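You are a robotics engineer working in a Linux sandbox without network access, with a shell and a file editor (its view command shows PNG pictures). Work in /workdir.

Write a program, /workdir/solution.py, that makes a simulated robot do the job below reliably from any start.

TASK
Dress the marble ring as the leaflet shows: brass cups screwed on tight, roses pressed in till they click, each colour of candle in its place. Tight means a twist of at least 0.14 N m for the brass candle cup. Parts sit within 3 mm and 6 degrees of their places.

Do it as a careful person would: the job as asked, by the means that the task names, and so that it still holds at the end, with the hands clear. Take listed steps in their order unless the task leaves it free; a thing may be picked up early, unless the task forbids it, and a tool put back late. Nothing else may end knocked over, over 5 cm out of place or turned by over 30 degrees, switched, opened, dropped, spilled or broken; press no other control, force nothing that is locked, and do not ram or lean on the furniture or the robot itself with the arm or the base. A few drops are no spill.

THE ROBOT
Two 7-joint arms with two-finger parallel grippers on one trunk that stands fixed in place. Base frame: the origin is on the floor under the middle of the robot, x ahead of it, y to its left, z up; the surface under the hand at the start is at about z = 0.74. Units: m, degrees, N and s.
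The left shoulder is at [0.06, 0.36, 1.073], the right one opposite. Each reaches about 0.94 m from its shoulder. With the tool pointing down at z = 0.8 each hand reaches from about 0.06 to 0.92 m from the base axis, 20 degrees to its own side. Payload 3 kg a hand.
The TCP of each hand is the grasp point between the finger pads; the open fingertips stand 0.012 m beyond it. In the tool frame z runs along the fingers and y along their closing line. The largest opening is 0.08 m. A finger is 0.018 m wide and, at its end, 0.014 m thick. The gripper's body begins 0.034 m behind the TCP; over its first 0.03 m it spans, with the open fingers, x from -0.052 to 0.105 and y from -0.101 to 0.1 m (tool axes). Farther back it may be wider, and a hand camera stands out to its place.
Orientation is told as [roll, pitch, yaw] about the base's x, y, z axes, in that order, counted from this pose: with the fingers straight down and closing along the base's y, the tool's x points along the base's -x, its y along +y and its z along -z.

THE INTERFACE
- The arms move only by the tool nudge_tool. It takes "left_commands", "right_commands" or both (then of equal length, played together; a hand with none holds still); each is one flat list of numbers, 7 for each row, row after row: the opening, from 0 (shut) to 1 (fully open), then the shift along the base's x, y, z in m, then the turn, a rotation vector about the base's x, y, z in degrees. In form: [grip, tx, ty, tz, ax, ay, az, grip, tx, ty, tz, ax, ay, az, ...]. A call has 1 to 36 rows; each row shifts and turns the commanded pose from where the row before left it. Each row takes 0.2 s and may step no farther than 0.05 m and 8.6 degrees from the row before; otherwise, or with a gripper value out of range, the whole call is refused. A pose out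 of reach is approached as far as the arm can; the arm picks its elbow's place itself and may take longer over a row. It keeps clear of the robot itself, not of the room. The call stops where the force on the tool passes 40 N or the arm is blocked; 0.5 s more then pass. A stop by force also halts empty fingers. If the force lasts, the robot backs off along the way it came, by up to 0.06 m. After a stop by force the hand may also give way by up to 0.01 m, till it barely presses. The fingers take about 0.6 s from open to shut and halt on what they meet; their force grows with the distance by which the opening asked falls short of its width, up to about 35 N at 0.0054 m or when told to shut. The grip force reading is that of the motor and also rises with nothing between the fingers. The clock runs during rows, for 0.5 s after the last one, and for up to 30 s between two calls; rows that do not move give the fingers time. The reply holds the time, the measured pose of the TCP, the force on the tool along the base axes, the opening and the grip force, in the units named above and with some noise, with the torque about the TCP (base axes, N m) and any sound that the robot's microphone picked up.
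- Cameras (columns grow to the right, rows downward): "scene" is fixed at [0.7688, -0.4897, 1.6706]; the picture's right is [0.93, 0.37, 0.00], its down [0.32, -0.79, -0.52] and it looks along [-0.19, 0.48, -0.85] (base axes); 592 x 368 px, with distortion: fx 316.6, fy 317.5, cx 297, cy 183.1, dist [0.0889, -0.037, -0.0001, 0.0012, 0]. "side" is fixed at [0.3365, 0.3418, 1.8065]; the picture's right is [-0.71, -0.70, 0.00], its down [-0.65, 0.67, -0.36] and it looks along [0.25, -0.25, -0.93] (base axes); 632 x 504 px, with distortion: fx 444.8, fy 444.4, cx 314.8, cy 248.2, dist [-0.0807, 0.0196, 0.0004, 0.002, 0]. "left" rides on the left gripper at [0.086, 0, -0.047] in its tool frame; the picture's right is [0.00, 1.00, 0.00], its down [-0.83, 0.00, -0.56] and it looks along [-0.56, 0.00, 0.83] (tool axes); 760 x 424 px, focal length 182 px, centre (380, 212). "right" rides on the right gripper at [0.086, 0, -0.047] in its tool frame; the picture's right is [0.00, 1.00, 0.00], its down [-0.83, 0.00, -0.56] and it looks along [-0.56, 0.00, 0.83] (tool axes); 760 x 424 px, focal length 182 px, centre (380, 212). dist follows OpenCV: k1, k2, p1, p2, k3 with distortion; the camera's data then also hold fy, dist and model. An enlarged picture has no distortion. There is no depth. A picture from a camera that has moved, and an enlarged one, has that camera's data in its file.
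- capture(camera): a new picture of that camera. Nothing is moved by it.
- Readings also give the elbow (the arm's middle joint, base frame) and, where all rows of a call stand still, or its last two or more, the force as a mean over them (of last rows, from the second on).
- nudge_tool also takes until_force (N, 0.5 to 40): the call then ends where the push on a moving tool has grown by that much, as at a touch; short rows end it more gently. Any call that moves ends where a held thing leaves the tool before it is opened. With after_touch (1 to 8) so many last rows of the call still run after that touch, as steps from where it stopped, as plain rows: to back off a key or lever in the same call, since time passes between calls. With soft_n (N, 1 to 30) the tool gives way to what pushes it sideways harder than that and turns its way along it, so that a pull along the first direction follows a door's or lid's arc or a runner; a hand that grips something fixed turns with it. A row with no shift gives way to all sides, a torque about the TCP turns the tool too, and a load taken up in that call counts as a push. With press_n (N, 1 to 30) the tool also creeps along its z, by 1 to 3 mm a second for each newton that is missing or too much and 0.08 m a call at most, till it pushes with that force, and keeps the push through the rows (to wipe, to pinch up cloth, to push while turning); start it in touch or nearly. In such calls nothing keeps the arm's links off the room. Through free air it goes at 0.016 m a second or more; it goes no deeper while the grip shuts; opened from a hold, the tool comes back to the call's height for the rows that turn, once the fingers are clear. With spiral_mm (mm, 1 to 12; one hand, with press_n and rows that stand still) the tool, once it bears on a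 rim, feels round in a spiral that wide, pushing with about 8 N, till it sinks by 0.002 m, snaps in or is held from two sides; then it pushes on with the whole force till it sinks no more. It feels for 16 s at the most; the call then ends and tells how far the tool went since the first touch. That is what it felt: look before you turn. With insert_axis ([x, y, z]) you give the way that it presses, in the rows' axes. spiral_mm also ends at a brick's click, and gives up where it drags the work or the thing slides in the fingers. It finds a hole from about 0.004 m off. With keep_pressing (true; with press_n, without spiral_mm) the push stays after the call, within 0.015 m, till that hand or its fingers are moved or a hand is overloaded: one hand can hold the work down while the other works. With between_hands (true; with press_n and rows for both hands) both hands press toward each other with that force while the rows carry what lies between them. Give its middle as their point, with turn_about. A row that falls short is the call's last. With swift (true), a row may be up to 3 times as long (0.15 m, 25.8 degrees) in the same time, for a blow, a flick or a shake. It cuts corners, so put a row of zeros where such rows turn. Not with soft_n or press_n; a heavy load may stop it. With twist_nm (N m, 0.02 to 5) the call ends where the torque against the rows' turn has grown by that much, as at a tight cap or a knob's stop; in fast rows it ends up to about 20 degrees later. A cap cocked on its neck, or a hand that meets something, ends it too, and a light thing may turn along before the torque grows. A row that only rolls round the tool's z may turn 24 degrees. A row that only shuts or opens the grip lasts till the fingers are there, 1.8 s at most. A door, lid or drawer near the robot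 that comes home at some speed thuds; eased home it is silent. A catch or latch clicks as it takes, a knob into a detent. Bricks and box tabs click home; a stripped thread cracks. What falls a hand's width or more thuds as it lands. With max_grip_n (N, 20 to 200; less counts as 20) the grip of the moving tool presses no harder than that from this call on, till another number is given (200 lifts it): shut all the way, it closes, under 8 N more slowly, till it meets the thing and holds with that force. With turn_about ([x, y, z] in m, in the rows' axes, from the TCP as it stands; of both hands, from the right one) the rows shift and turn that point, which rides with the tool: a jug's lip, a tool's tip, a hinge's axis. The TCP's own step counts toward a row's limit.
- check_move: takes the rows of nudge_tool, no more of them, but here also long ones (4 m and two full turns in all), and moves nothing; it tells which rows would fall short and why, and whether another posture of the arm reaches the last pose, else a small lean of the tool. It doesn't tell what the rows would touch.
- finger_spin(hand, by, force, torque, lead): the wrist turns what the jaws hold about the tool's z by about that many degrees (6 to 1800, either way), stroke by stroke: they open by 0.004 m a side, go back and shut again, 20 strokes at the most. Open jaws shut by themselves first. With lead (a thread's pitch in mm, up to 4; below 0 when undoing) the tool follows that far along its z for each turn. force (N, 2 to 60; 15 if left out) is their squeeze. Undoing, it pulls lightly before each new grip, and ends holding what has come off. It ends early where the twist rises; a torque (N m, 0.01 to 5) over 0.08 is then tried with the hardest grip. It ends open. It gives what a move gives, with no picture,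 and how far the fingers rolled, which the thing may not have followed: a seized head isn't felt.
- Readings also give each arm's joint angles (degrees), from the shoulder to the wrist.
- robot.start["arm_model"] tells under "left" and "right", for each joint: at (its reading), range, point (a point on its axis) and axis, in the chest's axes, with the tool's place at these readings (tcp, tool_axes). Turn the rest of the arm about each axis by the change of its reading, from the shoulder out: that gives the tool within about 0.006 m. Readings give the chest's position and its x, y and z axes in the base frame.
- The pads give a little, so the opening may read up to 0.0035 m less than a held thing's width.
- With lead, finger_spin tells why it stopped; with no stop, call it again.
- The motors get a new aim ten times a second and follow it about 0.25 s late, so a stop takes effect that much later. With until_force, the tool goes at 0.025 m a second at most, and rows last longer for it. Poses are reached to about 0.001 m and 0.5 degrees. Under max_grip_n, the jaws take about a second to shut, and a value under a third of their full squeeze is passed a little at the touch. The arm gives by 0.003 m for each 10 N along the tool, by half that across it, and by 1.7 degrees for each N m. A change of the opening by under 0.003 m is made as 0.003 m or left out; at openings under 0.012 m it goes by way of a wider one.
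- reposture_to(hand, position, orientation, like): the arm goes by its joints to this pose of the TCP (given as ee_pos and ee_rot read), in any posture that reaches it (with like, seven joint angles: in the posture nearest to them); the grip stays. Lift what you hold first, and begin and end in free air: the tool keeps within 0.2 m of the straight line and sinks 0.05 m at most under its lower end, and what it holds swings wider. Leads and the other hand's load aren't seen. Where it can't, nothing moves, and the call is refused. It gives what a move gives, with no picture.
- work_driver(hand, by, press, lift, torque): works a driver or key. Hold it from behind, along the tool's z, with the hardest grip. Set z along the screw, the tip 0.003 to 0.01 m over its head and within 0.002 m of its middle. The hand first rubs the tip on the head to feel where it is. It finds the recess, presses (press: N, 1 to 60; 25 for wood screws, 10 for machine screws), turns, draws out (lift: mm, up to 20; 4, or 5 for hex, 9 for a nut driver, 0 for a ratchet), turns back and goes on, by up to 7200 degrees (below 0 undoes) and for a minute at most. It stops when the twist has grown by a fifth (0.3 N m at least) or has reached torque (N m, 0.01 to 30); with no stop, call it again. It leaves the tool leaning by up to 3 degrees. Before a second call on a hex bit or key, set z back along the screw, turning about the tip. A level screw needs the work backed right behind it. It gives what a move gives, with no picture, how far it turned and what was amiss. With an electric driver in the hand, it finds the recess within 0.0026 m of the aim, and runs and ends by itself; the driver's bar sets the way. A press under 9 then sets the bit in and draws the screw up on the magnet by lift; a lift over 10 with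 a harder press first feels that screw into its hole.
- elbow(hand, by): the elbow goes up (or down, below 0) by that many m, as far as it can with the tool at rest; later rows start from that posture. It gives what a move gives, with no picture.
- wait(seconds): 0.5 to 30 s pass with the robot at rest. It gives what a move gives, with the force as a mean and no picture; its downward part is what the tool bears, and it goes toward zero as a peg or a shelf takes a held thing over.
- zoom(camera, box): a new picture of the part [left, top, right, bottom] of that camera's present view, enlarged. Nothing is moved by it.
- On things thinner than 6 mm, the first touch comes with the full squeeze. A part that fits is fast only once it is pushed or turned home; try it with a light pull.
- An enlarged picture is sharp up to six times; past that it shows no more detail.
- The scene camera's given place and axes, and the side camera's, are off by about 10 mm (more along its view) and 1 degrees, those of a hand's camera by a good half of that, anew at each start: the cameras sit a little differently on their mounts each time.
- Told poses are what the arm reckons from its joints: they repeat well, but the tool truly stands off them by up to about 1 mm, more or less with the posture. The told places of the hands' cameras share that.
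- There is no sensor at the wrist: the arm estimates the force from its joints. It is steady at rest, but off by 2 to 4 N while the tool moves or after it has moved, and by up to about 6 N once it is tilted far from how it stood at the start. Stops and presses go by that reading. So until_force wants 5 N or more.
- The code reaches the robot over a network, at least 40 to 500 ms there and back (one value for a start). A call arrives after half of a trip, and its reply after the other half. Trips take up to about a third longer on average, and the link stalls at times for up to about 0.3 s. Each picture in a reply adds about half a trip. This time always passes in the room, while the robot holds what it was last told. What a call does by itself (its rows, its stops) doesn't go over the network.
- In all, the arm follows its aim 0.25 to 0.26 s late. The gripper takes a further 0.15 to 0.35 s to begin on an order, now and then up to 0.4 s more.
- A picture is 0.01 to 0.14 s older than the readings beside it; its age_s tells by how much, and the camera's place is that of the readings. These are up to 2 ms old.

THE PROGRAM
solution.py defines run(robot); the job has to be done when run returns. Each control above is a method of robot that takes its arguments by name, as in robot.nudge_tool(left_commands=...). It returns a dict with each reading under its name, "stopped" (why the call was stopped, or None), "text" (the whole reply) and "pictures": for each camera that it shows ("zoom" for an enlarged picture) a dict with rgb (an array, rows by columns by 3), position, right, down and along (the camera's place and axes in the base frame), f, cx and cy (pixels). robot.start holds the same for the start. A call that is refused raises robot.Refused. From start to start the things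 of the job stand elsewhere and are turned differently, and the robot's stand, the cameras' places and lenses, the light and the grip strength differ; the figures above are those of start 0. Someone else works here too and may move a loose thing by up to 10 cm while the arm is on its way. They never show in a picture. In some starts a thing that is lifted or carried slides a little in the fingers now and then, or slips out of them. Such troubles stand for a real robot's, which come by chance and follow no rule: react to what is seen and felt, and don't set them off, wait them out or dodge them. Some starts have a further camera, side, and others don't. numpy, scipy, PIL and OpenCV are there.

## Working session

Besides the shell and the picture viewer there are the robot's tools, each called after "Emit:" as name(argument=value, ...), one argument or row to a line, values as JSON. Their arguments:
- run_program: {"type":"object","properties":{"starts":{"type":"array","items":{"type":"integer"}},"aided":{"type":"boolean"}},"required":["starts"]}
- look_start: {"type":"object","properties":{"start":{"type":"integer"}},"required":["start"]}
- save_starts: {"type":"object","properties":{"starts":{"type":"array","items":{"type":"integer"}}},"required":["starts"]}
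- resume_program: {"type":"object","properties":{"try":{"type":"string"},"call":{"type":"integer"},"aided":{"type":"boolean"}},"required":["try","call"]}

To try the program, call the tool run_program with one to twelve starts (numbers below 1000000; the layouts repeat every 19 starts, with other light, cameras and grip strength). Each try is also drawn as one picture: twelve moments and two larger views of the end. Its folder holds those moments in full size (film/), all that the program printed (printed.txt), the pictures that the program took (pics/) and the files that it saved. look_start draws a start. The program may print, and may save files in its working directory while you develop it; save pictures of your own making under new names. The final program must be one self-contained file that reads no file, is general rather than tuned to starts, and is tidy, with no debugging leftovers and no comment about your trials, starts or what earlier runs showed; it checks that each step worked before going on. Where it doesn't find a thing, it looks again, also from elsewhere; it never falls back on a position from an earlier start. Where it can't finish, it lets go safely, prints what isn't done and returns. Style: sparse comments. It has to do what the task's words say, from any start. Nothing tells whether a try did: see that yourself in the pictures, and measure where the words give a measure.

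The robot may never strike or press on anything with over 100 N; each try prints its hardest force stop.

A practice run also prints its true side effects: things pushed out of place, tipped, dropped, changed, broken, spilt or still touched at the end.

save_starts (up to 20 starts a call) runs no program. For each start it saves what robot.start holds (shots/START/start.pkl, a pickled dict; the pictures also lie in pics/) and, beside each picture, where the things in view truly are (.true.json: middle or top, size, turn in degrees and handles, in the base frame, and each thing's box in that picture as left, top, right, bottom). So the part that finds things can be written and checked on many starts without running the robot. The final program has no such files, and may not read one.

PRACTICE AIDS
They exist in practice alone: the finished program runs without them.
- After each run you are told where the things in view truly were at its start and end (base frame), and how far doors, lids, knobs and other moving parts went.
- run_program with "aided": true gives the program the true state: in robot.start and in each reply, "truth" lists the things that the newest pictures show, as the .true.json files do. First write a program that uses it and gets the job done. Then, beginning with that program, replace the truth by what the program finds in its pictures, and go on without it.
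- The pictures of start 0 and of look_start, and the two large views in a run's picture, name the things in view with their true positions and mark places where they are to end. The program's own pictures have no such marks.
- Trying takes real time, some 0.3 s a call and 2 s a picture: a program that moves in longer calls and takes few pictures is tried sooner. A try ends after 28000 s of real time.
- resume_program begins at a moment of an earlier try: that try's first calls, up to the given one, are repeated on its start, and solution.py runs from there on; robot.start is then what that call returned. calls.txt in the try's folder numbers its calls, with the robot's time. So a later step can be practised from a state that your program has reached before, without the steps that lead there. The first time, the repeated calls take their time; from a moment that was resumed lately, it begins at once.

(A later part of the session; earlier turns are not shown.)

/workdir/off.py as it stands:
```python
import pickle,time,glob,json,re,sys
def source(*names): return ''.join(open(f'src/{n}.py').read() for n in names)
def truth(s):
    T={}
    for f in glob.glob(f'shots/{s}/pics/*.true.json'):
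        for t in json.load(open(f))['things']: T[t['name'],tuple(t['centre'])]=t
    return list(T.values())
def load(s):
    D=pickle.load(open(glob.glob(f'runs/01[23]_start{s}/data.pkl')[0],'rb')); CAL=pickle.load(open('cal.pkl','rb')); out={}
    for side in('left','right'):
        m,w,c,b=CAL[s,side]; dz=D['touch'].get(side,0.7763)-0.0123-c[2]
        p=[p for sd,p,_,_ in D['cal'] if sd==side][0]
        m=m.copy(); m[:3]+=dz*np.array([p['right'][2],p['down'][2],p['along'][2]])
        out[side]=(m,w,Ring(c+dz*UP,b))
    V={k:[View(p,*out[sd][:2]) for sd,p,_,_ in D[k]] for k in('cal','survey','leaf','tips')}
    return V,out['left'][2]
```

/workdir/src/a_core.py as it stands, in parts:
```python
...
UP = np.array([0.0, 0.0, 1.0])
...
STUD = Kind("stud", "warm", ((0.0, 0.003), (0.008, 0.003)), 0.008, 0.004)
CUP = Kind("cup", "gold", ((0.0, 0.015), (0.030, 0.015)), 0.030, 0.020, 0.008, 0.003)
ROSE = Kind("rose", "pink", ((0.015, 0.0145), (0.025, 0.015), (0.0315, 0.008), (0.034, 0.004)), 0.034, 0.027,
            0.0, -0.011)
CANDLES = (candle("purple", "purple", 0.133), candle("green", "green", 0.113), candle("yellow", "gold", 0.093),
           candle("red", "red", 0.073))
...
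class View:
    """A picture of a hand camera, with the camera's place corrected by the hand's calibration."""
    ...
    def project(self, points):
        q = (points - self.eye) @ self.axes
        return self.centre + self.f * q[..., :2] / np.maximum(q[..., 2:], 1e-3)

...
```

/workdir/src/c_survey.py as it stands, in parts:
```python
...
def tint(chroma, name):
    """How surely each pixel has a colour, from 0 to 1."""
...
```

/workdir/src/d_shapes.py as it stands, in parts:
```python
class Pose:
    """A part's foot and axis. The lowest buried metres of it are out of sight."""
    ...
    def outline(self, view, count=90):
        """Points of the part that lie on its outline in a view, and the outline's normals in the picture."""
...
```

```bash
cd /workdir; grep -v "finge\|take_survey\|no loose" runs/013_start0/o.txt | cut -c1-190 | sed -n '1,22p;48,150p'; grep finge runs/013_start0/o.txt | head -12 | cut -c1-200
```

```text
 13   20 calibrate ('left', [-0.9, 0.7, -4.1, 14.9, -5.2, 11.7], [690.1, 40.2, 764.0], np.float64(179.6))
 26   44 calibrate ('right', [4.6, 0.4, -0.8, -4.9, 0.5, -1.4], [689.7, 39.7, 764.0], np.float64(-179.7))
 28   49 study_leaflet [1, 3, 5, 7]
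 57  116    nudge l {'until_force': 5} [611.8, 38.8, 776.0] [-0.1, 0.4, -0.5] F [-1.1, 0.1, -0.7] o 0.0  stopped in row 17 (left hand): the force on the tool changed by as muc 
 58  117 gauge_height [689.7, 39.7, 763.7]
 61  127 fit cup  q 0.80 moved [2.4, -1.8, 0.0] tilt 0.0 ('err', [0.5, -1.3, -0.3], 0)
 63  130    nudge r {'until_force': 8} [817.9, -276.9, 759.8] [0.1, 0.0, -33.5] F [2.0, 0.8, 0.2] o 0.0479   
 64  130 fit cup  q 1.00 moved [1.0, -0.8, 0.0] tilt 0.0 ('err', [1.6, -2.1, -0.3], 0)
 69  136 pick ('right', 'cup', [816.0, -275.0, 740.0], -34, 0.0295)
 71  140 fit stud  q 0.86 moved [0.0, 0.0, 0.0] tilt 0.0 
 71  140 aim (3, [0.0, 0.0, 0.0])
 72  140 fit cup held q 0.92 moved [0.8, -0.3, -0.6] tilt 0.8 ('err', [3.1, 1.5, -0.5], 0)
 74  144    nudge r {'until_force': 6} [744.6, -15.1, 792.4] [0.2, -0.3, 26.8] F [3.3, 0.0, 1.0] o 0.0295  stopped in row 6 (right hand): the force on the tool changed by as muc 
 75  150    nudge r {'press_n': 8, 'spiral_mm': 4} [746.8, -14.1, 787.3] [0.2, -0.3, 26.8] F [2.6, 2.0, 2.4] o 0.0295  stopped in row 5 (right hand): it sank and bears again, or is held fro 
 75  150 insert (3, [3.7, 26.7, 45.0])
131  400 fit cup  q 0.64 moved [1.3, -0.7, 0.0] tilt 0.0 ('err', [1.3, 0.1, -0.3], 0)
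131  400 fit ('DONE', 'cup', 3)
134  410 fit cup  q 0.79 moved [2.6, -1.2, 0.0] tilt 0.0 ('err', [2.1, -1.8, -0.3], 0)
136  414    nudge l {'until_force': 8} [656.1, 183.6, 760.1] [0.0, 0.3, -36.3] F [0.3, 0.2, -2.1] o 0.0475   
137  414 fit cup  q 1.00 moved [1.1, -0.9, 0.0] tilt 0.0 ('err', [3.2, -2.6, -0.3], 0)
142  420 pick ('left', 'cup', [654.0, 185.0, 740.0], -36, 0.0295)
144  423 fit stud  q 1.00 moved [2.5, -1.4, 0.0] tilt 0.0 
229  790 fit cup held q 0.79 moved [-0.6, -0.1, -0.7] tilt 0.6 ('err', [-0.4, 3.0, -0.6], 0)
234  796    nudge r {'until_force': 6} [633.3, 92.5, 791.9] [-0.1, -0.3, 93.3] F [2.0, 0.3, 1.5] o 0.0295  stopped in row 5 (right hand): the force on the tool changed by as muc 
235  801    nudge r {'press_n': 8, 'spiral_mm': 4} [632.4, 93.6, 787.0] [0.1, -0.3, 92.9] F [1.3, 0.2, 0.7] o 0.0295  stopped in row 5 (right hand): it sank and bears again, or is held fro [
235  801 insert (7, [1.7, 93.4, 150.0])
255  923 fit cup  q 0.67 moved [-1.6, 0.2, 0.0] tilt 0.0 ('err', [0.6, 2.2, -0.3], 0)
255  923 fit ('DONE', 'cup', 7)
258  933 fit rose  q 0.73 moved [0.9, 0.4, 0.0] tilt 0.0 ('err', [1.4, 0.6, -0.3], 0)
260  937    nudge l {'until_force': 8} [722.7, 507.4, 766.5] [0.0, -0.2, 27.3] F [0.3, -0.5, 0.5] o 0.049   
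261  937 fit rose  q 0.79 moved [1.4, 1.5, 0.0] tilt 0.0 ('err', [2.8, 2.1, -0.3], 0)
266  943 pick ('left', 'rose', [721.0, 507.0, 740.0], 28, 0.0292)
268  947 aim (4, [-4.5, -7.5, 0.0])
269  947 fit rose held q 0.77 moved [-1.8, 2.0, 1.6] tilt 1.4 ('err', [0.3, -1.3, 0.8], 0)
272  953    nudge l {'until_force': 6} [764.7, 30.1, 780.3] [0.1, 0.3, -59.5] F [-0.5, -1.1, 1.0] o 0.0292  stopped in row 10 (left hand): the force on the tool changed by as muc 
272  953 insert (4, [6.7, -59.3, 0.0])
273  956    nudge l {'press_n': 20} [764.9, 29.7, 778.8] [0.1, 0.1, -59.5] F [-9.6, 1.6, 19.7] o 0.0292   ['heard: snap']
279  961 fit rose  q 0.59 moved [0.9, -2.0, 0.0] tilt 0.0 ('err', [1.1, -2.4, -0.3], 0)
279  961 fit ('DONE', 'rose', 4)
281  965 fit rose  q 0.78 moved [3.3, -0.8, 0.0] tilt 0.0 ('err', [2.2, -0.2, -0.3], 0)
283  968    nudge l {'until_force': 8} [617.1, 259.7, 766.9] [0.1, 0.2, -0.2] F [-0.9, -0.8, 0.1] o 0.049   
284  968 fit rose  q 0.59 moved [2.2, 0.0, 0.0] tilt 0.0 ('err', [4.3, -0.2, -0.3], 0)
289  974 pick ('left', 'rose', [614.0, 261.0, 740.0], 0, 0.0295)
291  977 aim (2, [-5.9, -5.1, 0.0])
292  977 fit rose held q 0.76 moved [-3.6, -1.5, 1.5] tilt 0.8 ('err', [1.6, 1.1, 1.2], 1)
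297  983    nudge l {'until_force': 6} [688.3, -41.9, 787.9] [0.2, 0.3, 22.9] F [0.8, 0.4, -0.3] o 0.0295  stopped in row 5 (left hand): the force on the tool changed by as much 
298  992    nudge l {'press_n': 8, 'spiral_mm': 4} [687.7, -42.4, 780.1] [0.2, -0.1, 22.9] F [-1.2, 0.9, 1.8] o 0.0295  stopped in row 5 (left hand): it sank and bears again, or is held from
298  992 insert (2, [2.3, 22.7, 0.0])
299  994    nudge l {'press_n': 20} [687.9, -42.1, 778.5] [0.1, -0.1, 22.8] F [-8.1, 6.2, 18.7] o 0.0295   ['heard: snap']
305 1000 fit rose  q 0.66 moved [0.7, -0.0, 0.0] tilt 0.0 ('err', [1.9, 0.5, -0.3], 0)
305 1000 fit ('DONE', 'rose', 2)
307 1004 fit rose  q 0.70 moved [4.4, -0.1, 0.0] tilt 0.0 ('err', [2.2, -0.3, -0.3], 0)
309 1007    nudge l {'until_force': 8} [503.9, 196.5, 766.3] [-0.1, -0.2, -0.3] F [-0.9, -0.2, 0.1] o 0.0464   
310 1007 fit rose  q 0.54 moved [2.1, -0.5, 0.0] tilt 0.0 ('err', [4.3, -0.8, -0.3], 0)
315 1013 pick ('left', 'rose', [500.0, 197.0, 740.0], 0, 0.0295)
317 1016 aim (6, [-2.5, -6.2, 0.0])
318 1016 fit rose held q 0.82 moved [-3.9, 0.1, 2.6] tilt 0.2 ('err', [0.9, -0.4, 1.7], 0)
323 1023    nudge l {'until_force': 6} [690.6, 111.7, 779.3] [0.1, -0.1, -6.0] F [-0.6, 0.1, 0.9] o 0.0295  stopped in row 8 (left hand): the force on the tool changed by as much 
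323 1023 insert (6, [0.2, -6.1, 0.0])
324 1026    nudge l {'press_n': 20} [690.9, 111.4, 777.8] [0.0, -0.3, -6.0] F [-11.2, 4.9, 21.4] o 0.0295   ['heard: snap']
330 1031 fit rose  q 0.52 moved [2.0, -0.0, 0.0] tilt 0.0 ('err', [1.8, -0.6, -0.3], 0)
330 1031 fit ('DONE', 'rose', 6)
332 1035 fit rose  q 0.67 moved [1.7, -0.9, 0.0] tilt 0.0 ('err', [1.6, 0.2, -0.3], 0)
334 1038    nudge l {'until_force': 8} [660.6, 433.5, 766.9] [0.2, -0.2, 2.2] F [0.2, -0.1, -0.7] o 0.0486   
335 1038 fit rose  q 0.66 moved [2.2, 0.9, 0.0] tilt 0.0 ('err', [3.8, 1.1, -0.3], 0)
338 1042 pick ('left', 'rose', [659.0, 435.0, 740.0], 2, 0.0292)
340 1046 aim (0, [-5.3, -4.1, 0.0])
341 1046 fit rose held q 0.77 moved [-0.1, 3.0, 2.4] tilt 0.4 ('err', [-0.1, -1.7, 2.0], 3)
346 1054    nudge l {'until_force': 6} [606.2, 32.0, 780.0] [0.0, -0.2, -90.2] F [-0.1, -0.8, 0.4] o 0.0292  stopped in row 9 (left hand): the force on the tool changed by as much 
346 1054 insert (0, [3.0, -90.2, 0.0])
347 1056    nudge l {'press_n': 20} [606.4, 31.6, 777.9] [0.2, -0.2, -90.2] F [-7.3, 3.0, 19.8] o 0.0292   ['heard: snap']
353 1062 fit rose  q 0.53 moved [-0.8, -2.6, 0.0] tilt 0.0 ('err', [-1.5, -3.3, -0.3], 0)
353 1062 fit ('DONE', 'rose', 0)
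356 1070 fit purple candle  q 0.73 moved [2.3, -0.7, 0.0] tilt 0.0 ('err', [0.6, -1.4, 0.2], 0)
358 1074    nudge r {'until_force': 8} [684.6, -175.5, 856.4] [-0.1, 0.0, -48.1] F [1.6, 0.9, 1.5] o 0.0389   
359 1074 fit purple candle  q 0.82 moved [0.2, -0.1, 0.0] tilt 0.0 ('err', [0.8, -1.5, 0.2], 0)
362 1078 pick ('right', 'purple candle', [681.0, -174.0, 750.0], -48, 0.0202)
364 1082 fit cup  q 0.54 moved [-6.4, -4.7, 0.0] tilt 0.0 ('err', [0.4, -0.4, -0.3], 0)
364 1082 aim (1, [-6.4, -4.7, 0.0])
365 1082 fit purple candle held q 0.91 moved [9.0, 0.0, 1.5] tilt 5.7 ('err', [3.2, 0.3, 0.5], 0)
370 1088    nudge r {'until_force': 6} [619.7, -20.5, 900.4] [-0.1, 0.1, 0.9] F [0.9, 0.7, 1.4] o 0.0202  stopped in row 4 (right hand): the force on the tool changed by as muc 
371 1105    nudge r {'press_n': 8, 'spiral_mm': 4} [619.2, -20.1, 899.1] [0.0, -0.5, 1.3] F [0.5, 1.0, 8.7] o 0.0198   ['the right tool went since the first touch: [-0.0008, 0.0001, -0.0013]
374 1108 fit cup  q 0.54 moved [-6.6, -4.9, 0.0] tilt 0.0 ('err', [0.2, -0.7, -0.3], 0)
374 1108 aim (1, [-6.6, -4.9, 0.0])
375 1108 fit purple candle held q 0.92 moved [3.9, 0.9, 2.1] tilt 3.2 ('err', [3.5, -0.4, 0.7], 2)
377 1112    nudge r {'until_force': 6} [624.2, -22.1, 899.2] [0.2, 0.4, 0.9] F [2.0, 0.9, 1.4] o 0.0198  stopped in row 5 (right hand): the force on the tool changed by as muc 
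378 1129    nudge r {'press_n': 8, 'spiral_mm': 4} [624.3, -22.2, 898.2] [0.4, -0.1, 1.8] F [1.2, 0.6, 7.8] o 0.0198   ['the right tool went since the first touch: [-0.0002, -0.0004, -0.0009
381 1131 fit cup  q 0.54 moved [-6.1, -4.8, 0.0] tilt 0.0 ('err', [0.6, -0.5, -0.3], 0)
381 1131 aim (1, [-6.1, -4.8, 0.0])
382 1131 fit purple candle held q 0.92 moved [4.5, -0.8, 3.7] tilt 3.1 ('err', [3.5, -0.4, 0.5], 2)
384 1135    nudge r {'until_force': 6} [624.3, -19.4, 898.4] [0.0, -0.2, 0.7] F [1.1, 1.1, 0.4] o 0.0198  stopped in row 6 (right hand): the force on the tool changed by as muc 
385 1152    nudge r {'press_n': 8, 'spiral_mm': 4} [624.7, -19.8, 897.2] [0.5, -0.2, 1.1] F [0.3, 1.6, 8.0] o 0.0198   ['the right tool went since the first touch: [0.0002, -0.0006, -0.0008]
388 1155 fit cup  q 0.54 moved [-5.9, -4.8, 0.0] tilt 0.0 ('err', [0.9, -0.5, -0.3], 0)
388 1155 aim (1, [-5.9, -4.8, 0.0])
389 1155 fit purple candle held q 0.92 moved [5.8, 0.5, 4.7] tilt 3.7 ('err', [3.9, 0.3, 1.0], 2)
394 1161    nudge r {'until_force': 6} [624.2, -20.7, 897.7] [0.1, -0.1, 1.2] F [0.2, 0.1, 0.9] o 0.0198  stopped in row 4 (right hand): the force on the tool changed by as muc 
395 1179    nudge r {'press_n': 8, 'spiral_mm': 4} [624.6, -20.2, 897.0] [-0.1, -0.3, 1.4] F [-0.7, -1.2, 7.4] o 0.0198   ['the right tool went since the first touch: [0.0004, 0.0, -0.0007]'
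396 1180 insert TROUBLE the purple candle does not go into its seat
396 1180 fit TROUBLE the purple candle does not go into its seat
396 1180 PRINT the purple candle does not go into its seat; looking again
592 1551 PRINT Not finished: a purple candle could not be fitted.
 76  155    finge r {'by': np.float64(45.1), 'torque': 0.2} [746.6, -16.5, 786.7] [0.2, -0.3, -18.5] F [0.8, 1.1, 1.3] o 0.0457 45.0  
 78  164    finge r {'by': np.float64(45.3), 'torque': 0.2} [746.0, -15.9, 786.5] [0.3, -0.1, -18.4] F [2.2, 0.1, 1.2] o 0.0457 45.0  
 80  172    finge r {'by': np.float64(45.2), 'torque': 0.2} [745.3, -15.6, 786.9] [0.1, 0.3, -18.7] F [1.2, 1.2, -0.6] o 0.0457 45.0  
 82  180    finge r {'by': np.float64(45.5), 'torque': 0.2} [745.4, -16.4, 786.2] [0.0, 0.3, -18.4] F [1.7, 0.6, -0.1] o 0.0457 46.0  
 84  189    finge r {'by': np.float64(45.3), 'torque': 0.2} [745.1, -15.8, 786.6] [-0.2, 0.3, -18.8] F [0.6, 0.6, 0.0] o 0.0457 45.0  
 86  197    finge r {'by': np.float64(45.3), 'torque': 0.2} [745.3, -16.2, 786.4] [-0.4, -0.1, -18.5] F [0.9, 0.6, 1.5] o 0.0457 45.0  
 88  205    finge r {'by': np.float64(45.1), 'torque': 0.2} [745.0, -15.7, 786.5] [-0.3, -0.4, -18.3] F [0.5, 1.0, 0.1] o 0.0457 45.0  
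 90  214    finge r {'by': np.float64(45.2), 'torque': 0.2} [745.0, -16.5, 786.3] [-0.2, -0.3, -18.6] F [1.4, -0.1, -0.1] o 0.0457 45.0  
 92  222    finge r {'by': np.float64(45.4), 'torque': 0.2} [745.1, -16.6, 786.2] [0.5, -0.3, -18.6] F [1.0, 1.6, 0.8] o 0.0457 45.0  
 94  230    finge r {'by': np.float64(45.5), 'torque': 0.2} [744.6, -15.7, 786.2] [0.2, 0.0, -18.8] F [0.8, -0.7, -0.4] o 0.0457 46.0  
 96  238    finge r {'by': np.float64(45.3), 'torque': 0.2} [745.2, -16.5, 785.7] [0.2, 0.3, -18.7] F [0.5, 0.1, 0.4] o 0.0457 45.0  
 98  246    finge r {'by': np.float64(45.4), 'torque': 0.2} [745.1, -16.6, 785.5] [0.1, 0.3, -18.9] F [0.0, 0.4, -0.4] o 0.0457 45.0  
```

```bash
cd /workdir; cat >> off.py <<'E'
def fits(run):
    F=pickle.load(open(run+'/fits.pkl','rb')); K={k.name:k for k in(CUP,ROSE,STUD,*CANDLES)}
    for f in F:
        g=glob.glob(run+'/pics/%03d_*.png'%f['n'])
        if not g: continue
        p=dict(f['picture']); p['rgb']=cv2.imread(g[0])[...,::-1].copy()
        v=View(p,np.zeros(6),f['white']); v.eye,v.axes=f['eye'],f['axes']; f['view']=v; f['K']=K[f['kind']]
        yield f
def overlay(f,poses,w=380,mask=False):
    v=f['view']; im=v.rgb[::1,::1,::-1].copy()
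    if mask: im=np.dstack([np.uint8(200*tint(v.chroma,f['K'].tint))]*3)
    for p,c in zip(poses,((0,255,0),(255,0,0),(0,255,255))):
        for u in v.project(p.outline(v)[0]): cv2.circle(im,tuple(np.round(u).astype(int).tolist()),1,c,-1)
    im=np.ascontiguousarray(im[::-1,380-w//2:380+w//2][:,::-1]); cv2.putText(im,'%d %.2f'%(f['n'],f['share']),(4,16),0,0.5,(0,0,255),1); return im
def grid(ims,cols,out='v/a.png',s=1):
    ims=list(ims); ims+=[0*ims[0]]*(-len(ims)%cols)
    cv2.imwrite(out,cv2.resize(np.vstack([np.hstack(ims[i:i+cols]) for i in range(0,len(ims),cols)]),None,fx=s,fy=s,interpolation=cv2.INTER_AREA))
E
cat > t_a.py <<'E'
exec(open('off.py').read()); exec(source('a_core','b_ring','c_survey','d_shapes'))
ims=[]
for f in fits(sys.argv[1]):
    if f['n'] in map(int,sys.argv[2:]):
        K=f['K']; P=[Pose(K,*f['fit'],f['guess'][2])]
        if f['truth']: P.append(Pose(K,np.array(f['truth']['centre'])-K.height/2*UP-0.0003*UP,UP,f['guess'][2]))
        ims.append(overlay(f,P))
grid(ims,4)
E
python t_a.py runs/013_start0 134 137 72 281 284 292 364 365
```

```text
Traceback (most recent call last):
  File "/workdir/t_a.py", line 8, in <module>
    grid(ims,4)
    ~~~~^^^^^^^
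  File "<string>", line 32, in grid
IndexError: list index out of range
```

View /workdir/v/a.png

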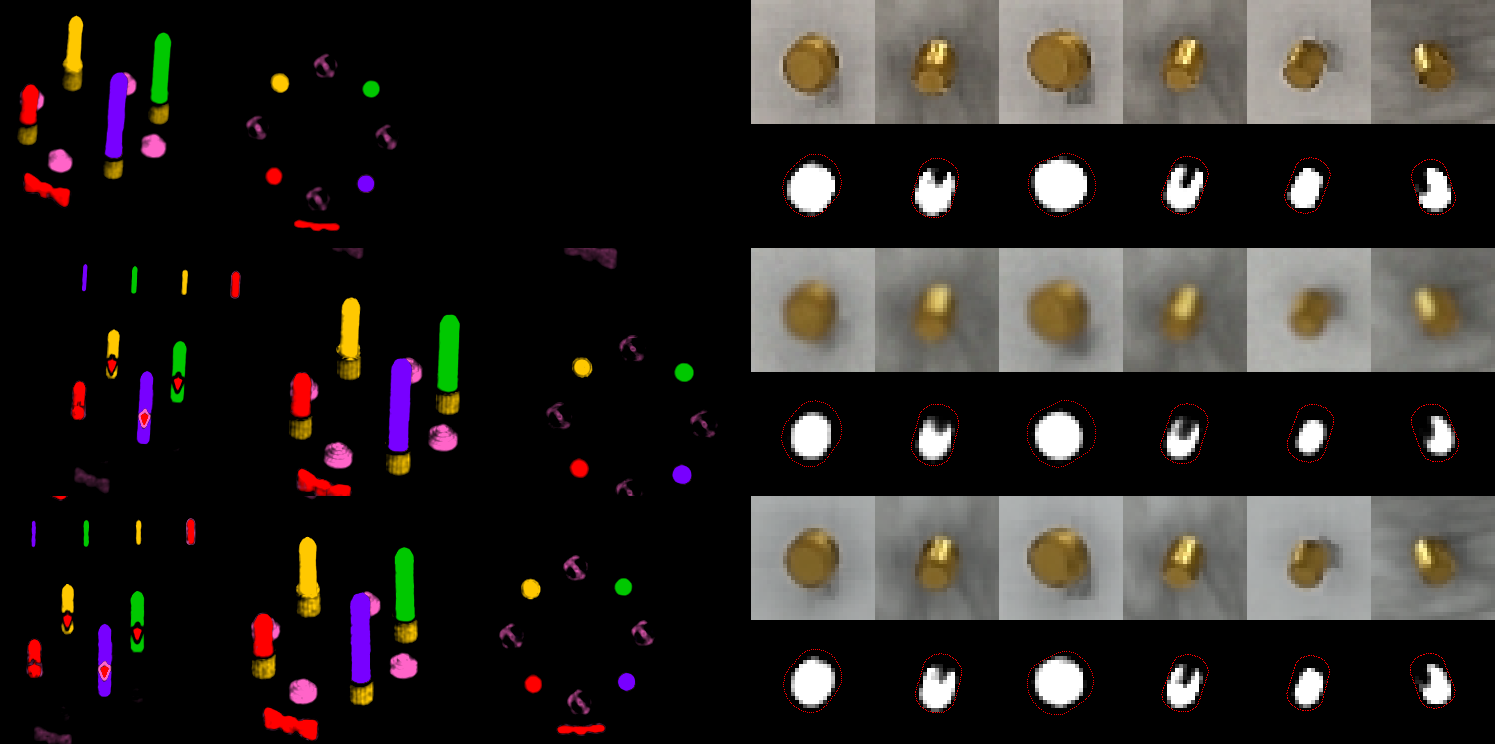

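```bash
cd /workdir; ls runs/013_start0/pics | grep png | tr '\n' ' ' | cut -c1-700; echo; ls runs/013_start0/pics | grep -c png; sed -n '60,66p' runs/013_start0/calls.txt
```

```text
000_left.png 000_right.png 000_scene.png 000_side.png 002_left.png 005_left.png 006_zoom.png 008_zoom.png 011_zoom.png 013_zoom.png 016_zoom.png 019_right.png 021_right.png 022_zoom.png 025_zoom.png 027_zoom.png 030_zoom.png 032_zoom.png 035_zoom.png 039_left.png 041_left.png 044_left.png 047_left.png 049_left.png 052_left.png 055_right.png 058_right.png 060_right.png 063_right.png 065_right.png 068_right.png 077_zoom.png 081_zoom.png 089_zoom.png 090_zoom.png 165_zoom.png 168_zoom.png 171_zoom.png 179_zoom.png 180_zoom.png 214_zoom.png 216_zoom.png 219_zoom.png 224_zoom.png 225_zoom.png 260_zoom.png 263_zoom.png 266_zoom.png 274_zoom.png 275_zoom.png 304_zoom.png 307_zoom.png 310_zoom.png 3

165
60 127.1 s nudge_tool
61 127.2 s zoom
62 128.6 s nudge_tool
63 130.5 s nudge_tool
64 130.7 s zoom
65 131.7 s nudge_tool
66 132.6 s nudge_tool
```

```bash
cd /workdir; ls; cat mk.sh; wc -l src/*; cat src/a_core.py
```

```text
__pycache__
cal.pkl
cal1.py
mk.sh
mont.py
mounts.py
off.py
pics
runs
sheet.py
shots
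solution.py
src
start0
t_a.py
t_cal.py
t_col.py
t_leaf.py
t_reach.py
t_ring0.py
t_ring1.py
t_sur.py
tab.py
tab.txt
v
cd /workdir/src; cat a_core.py b_ring.py c_survey.py d_shapes.py e_job.py $1 > ../solution.py; cd ..; python -m py_compile solution.py && wc -l solution.py
  265 src/a_core.py
  153 src/b_ring.py
   46 src/base0.py
   95 src/c_survey.py
  113 src/d_shapes.py
  401 src/e_job.py
   20 src/exp1.py
   22 src/exp2.py
   24 src/exp3.py
   36 src/exp4.py
   32 src/exp5.py
   38 src/exp6.py
   54 src/z_debug.py
 1299 total
"""Dress the marble ring as its leaflet shows: screw on the cups, press in the roses, set the candles."""
import itertools
from functools import cached_property
from typing import NamedTuple

import cv2
import numpy as np
from scipy import ndimage
from scipy.optimize import least_squares, linear_sum_assignment
from scipy.spatial.transform import Rotation

UP = np.array([0.0, 0.0, 1.0])
TOOL_DOWN = np.diag([-1.0, 1.0, -1.0])
TABLE_GUESS = 0.74
MAX_OPENING = 0.08
TIP = 0.012
REACH = 0.712                       # shoulder to wrist, with the elbow still bent
CAMERA_AT = np.array([0.086, 0.0, -0.047])

RING_HEIGHT = 0.024
RING_INNER, RING_OUTER = 0.052, 0.104
SEAT_RADIUS = 0.078
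HOLE_RADIUS, HOLE_CHAMFER = 0.0033, 0.0015
HOLES, STUDS = (0, 2, 4, 6), (1, 3, 5, 7)
BLOCK_HEIGHT, BLOCK_FLOOR = 0.034, 0.010
LEAFLET_LEAN = np.radians(27.0)


class Kind(NamedTuple):
    """A round part. Heights count from its foot; entry and rest are the foot's heights over the ring's top."""
    name: str
    tint: str
    profile: tuple                  # (height, radius) of its coloured body
    height: float
    grip: float
    entry: float = 0.0
    rest: float = 0.0

    @property
    def width(self):
        return 2 * max(radius for _, radius in self.profile)


def candle(name, tint, height):
    profile = ((0.0, 0.0102), (height - 0.018, 0.0102), (height - 0.008, 0.003))
    return Kind(name + " candle", tint, profile, height, height - 0.026, 0.030, 0.012)


STUD = Kind("stud", "warm", ((0.0, 0.003), (0.008, 0.003)), 0.008, 0.004)
CUP = Kind("cup", "gold", ((0.0, 0.015), (0.030, 0.015)), 0.030, 0.020, 0.008, 0.003)
ROSE = Kind("rose", "pink", ((0.015, 0.0145), (0.025, 0.015), (0.0315, 0.008), (0.034, 0.004)), 0.034, 0.027,
            0.0, -0.011)
CANDLES = (candle("purple", "purple", 0.133), candle("green", "green", 0.113), candle("yellow", "gold", 0.093),
           candle("red", "red", 0.073))


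class Trouble(Exception):
    """A step did not work; the caller looks again and retries."""


def attitude(yaw, lean=0.0):
    """Tool axes for a yaw and a lean about the closing line (above 0 lifts the camera)."""
    return Rotation.from_euler("yz", [lean, yaw], degrees=True).as_matrix() @ TOOL_DOWN


def heading(degrees):
    a = np.radians(degrees)
    return np.stack([np.cos(a), np.sin(a), np.zeros_like(a)], -1)


def bearing(vector):
    return float(np.degrees(np.arctan2(vector[1], vector[0])))


def wrap(degrees):
    return (degrees + 180.0) % 360.0 - 180.0


def gap(a, b):
    return float(np.hypot(a[0] - b[0], a[1] - b[1]))


def level(point, z):
    return np.array([point[0], point[1], z])


def ramp(x, zero, one):
    return np.clip((x - zero) / (one - zero), 0.0, 1.0)


def sample(image, uv, outside=np.nan):
    uv = np.asarray(uv, np.float32)
    flat = uv.reshape(-1, uv.shape[-2], 2)
    out = cv2.remap(image, flat, None, cv2.INTER_LINEAR, borderMode=cv2.BORDER_CONSTANT,
                    borderValue=(outside,) * 4)
    return out.reshape(uv.shape[:-1] + image.shape[2:])


class View:
    """A picture of a hand camera, with the camera's place corrected by the hand's calibration."""

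    def __init__(self, picture, mount, white):
        self.picture = picture
        self.white = white
        self.rgb = picture["rgb"]
        self.f = picture["f"]
        self.centre = np.array([picture["cx"], picture["cy"]]) - 0.5
        told = np.array([picture["right"], picture["down"], picture["along"]]).T
        self.eye = picture["position"] + told @ mount[:3]
        self.axes = told @ Rotation.from_rotvec(mount[3:]).as_matrix()

    def project(self, points):
        q = (points - self.eye) @ self.axes
        return self.centre + self.f * q[..., :2] / np.maximum(q[..., 2:], 1e-3)

    def ground(self, uv, z):
        """Where the rays of these pixels meet the level z."""
        q = (np.asarray(uv, float) - self.centre) / self.f
        ray = q @ self.axes[:, :2].T + self.axes[:, 2]
        return self.eye + ray * (z - self.eye[2]) / np.minimum(ray[..., 2:], -1e-3)

    def scale(self, point):
        """Pixels per metre at a point."""
        return self.f / max((point - self.eye) @ self.axes[:, 2], 1e-3)

    def plan(self, image, centre, half, cell, outside=np.nan):
        """The image as seen from straight above on the level of centre, and the points of its cells."""
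        steps = np.arange(-half, half + cell / 2, cell)
        x, y = np.meshgrid(steps, steps, indexing="ij")
        points = centre + np.stack([x, y, np.zeros_like(x)], -1)
        return sample(image, self.project(points), outside), points

    @cached_property
    def linear(self):
        return cv2.GaussianBlur(self.rgb.astype(np.float32), (0, 0), 0.7) / np.float32(self.white)

    @cached_property
    def chroma(self):
        """log(red / green), log(blue / green) and brightness."""
        r, g, b = np.moveaxis(self.linear + 6.0, -1, 0)
        return np.dstack([np.log(r / g), np.log(b / g), self.linear.max(-1)])


class Hand:
    def __init__(self, robot, side):
        self.robot, self.side = robot, side
        self.sign = 1.0 if side == "left" else -1.0
        chest = np.array(robot.start["chest position"])
        self.shoulder = chest + np.array(robot.start["arm_model"][side]["point"][0])
        self.mount = np.zeros(6)
        self.white = np.ones(3)
        self.take(robot.start)
        self.start_axes = self.axes
        self.width = min(self.opening, MAX_OPENING)

    def take(self, reply):
        self.reply = reply
        self.tcp = np.array(reply[self.side + "_ee_pos"])
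        self.axes = Rotation.from_euler("xyz", reply[self.side + "_ee_rot"], degrees=True).as_matrix() @ TOOL_DOWN
        closing = self.axes[:, 1]
        turn = self.sign * reply[self.side + "_joint angles"][6] + bearing(self.tcp - self.shoulder)
        self.yaw = turn + wrap(bearing(closing) - 90.0 - turn)
        self.lean = float(np.degrees(np.arctan2(-self.axes[:, 2] @ heading(self.yaw), -self.axes[2, 2])))
        return reply

    @property
    def opening(self):
        return self.reply[self.side + "_opening"]

    @property
    def force(self):
        return np.array(self.reply[self.side + "_ft_force"])

    def stretch(self, tcp, yaw=0.0, lean=0.0):
        along = attitude(yaw, lean)[:, 2]
        to_flange = tcp - 0.207 * along - self.shoulder
        axial = to_flange @ along
        return float(np.hypot(axial, np.linalg.norm(to_flange - axial * along) - 0.088))

    def within_reach(self, tcp, yaw=0.0, lean=0.0):
        """The point itself, or the nearest one towards the shoulder that the hand reaches."""
        tcp = np.array(tcp, float)
        inward = -heading(bearing(tcp - self.shoulder))
        while self.stretch(tcp, yaw, lean) > REACH - 0.017 and gap(tcp, self.shoulder) > 0.3:
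            tcp += 0.005 * inward
        return tcp

    def yaws(self, tcp, step=5.0):
        """The yaws that the wrist allows at a place."""
        return np.sort(bearing(tcp - self.shoulder) + self.sign * np.arange(-190.0, 95.1, step))

    def rows(self, stops, step=0.04):
        """Rows that lead from the present pose through stops, each a (tcp, yaw, lean)."""
        rows = []
        tcp, yaw, lean, axes = self.tcp, self.yaw, self.lean, self.axes
        for goal, goal_yaw, goal_lean in stops:
            turn = np.hypot(goal_yaw - yaw, goal_lean - lean)
            count = int(max(np.ceil(np.linalg.norm(goal - tcp) / step), np.ceil(turn / 7.0), 1))
            for share in np.arange(1, count + 1) / count:
                ahead = attitude(yaw + share * (goal_yaw - yaw), lean + share * (goal_lean - lean))
                spin = Rotation.from_matrix(ahead @ axes.T).as_rotvec(degrees=True)
                spin *= min(1.0, 8.5 / max(np.linalg.norm(spin), 1e-9))
                rows.append([*((goal - tcp) / count), *spin])
                axes = Rotation.from_rotvec(spin, degrees=True).as_matrix() @ axes
            tcp, yaw, lean = goal, goal_yaw, goal_lean
        return rows

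    def rolls(self, yaw):
        count = int(abs(yaw - self.yaw) // 22.0) + 1
        return [[0.0, 0.0, 0.0, 0.0, 0.0, (yaw - self.yaw) / count]] * count

    def commands(self, rows):
        return {self.side + "_commands": [float(x) for row in rows for x in (self.width / MAX_OPENING, *row)]}

    def play(self, rows, **options):
        """Runs rows; returns why they were stopped, or None."""
        for first in range(0, len(rows), 36):
            self.take(self.robot.nudge_tool(**self.commands(rows[first:first + 36]), **options))
            if self.reply["stopped"]:
                return self.reply["stopped"]
        return None

    def go(self, tcp, yaw=None, lean=None, step=0.04, **options):
        stop = (np.array(tcp, float), self.yaw if yaw is None else yaw, self.lean if lean is None else lean)
        return self.play(self.rows([stop], step), **options)

    def settle(self, tcp, yaw, lean, tolerance=0.0004):
        for _ in range(3):
            if np.linalg.norm(self.tcp - tcp) < tolerance and abs(self.yaw - yaw) < 1.0:
                return
            self.go(tcp, yaw, lean)
        if np.linalg.norm(self.tcp - tcp) > 0.002:
            raise Trouble(f"the {self.side} hand does not reach its pose")

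    def grip(self, width):
        self.width = width
        self.play([[0.0] * 6])

    def view(self, picture):
        return View(picture, self.mount, self.white)

    def raise_camera(self, rise):
        """Corrects the camera's place along the fingers."""
        told = self.robot.start["pictures"][self.side]
        self.mount[:3] -= rise * np.array([told[name] @ self.start_axes[:, 2] for name in ("right", "down", "along")])

    def capture(self):
        return self.view(self.robot.capture(camera=self.side)["pictures"][self.side])

    def zoom(self, points, margin):
        """An enlarged picture that holds the points, with a margin (m) round them."""
        told = dict(self.robot.start["pictures"][self.side])
        turn = self.axes @ self.start_axes.T
        told.update({name: turn @ told[name] for name in ("right", "down", "along")})
        told["position"] = self.tcp + self.axes @ CAMERA_AT
        wide = self.view(told)
        points = np.atleast_2d(points)
        uv = wide.project(points)
        pad = np.array([[margin * wide.scale(p)] for p in points])
        size = np.array(wide.rgb.shape[1::-1])
        low = np.clip((uv - pad).min(0), 0, size - 40)
        high = np.clip((uv + pad).max(0), low + 40, size)
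        box = [int(round(x)) for x in (*low, *high)]
        return self.view(self.robot.zoom(camera=self.side, box=box)["pictures"]["zoom"])
```

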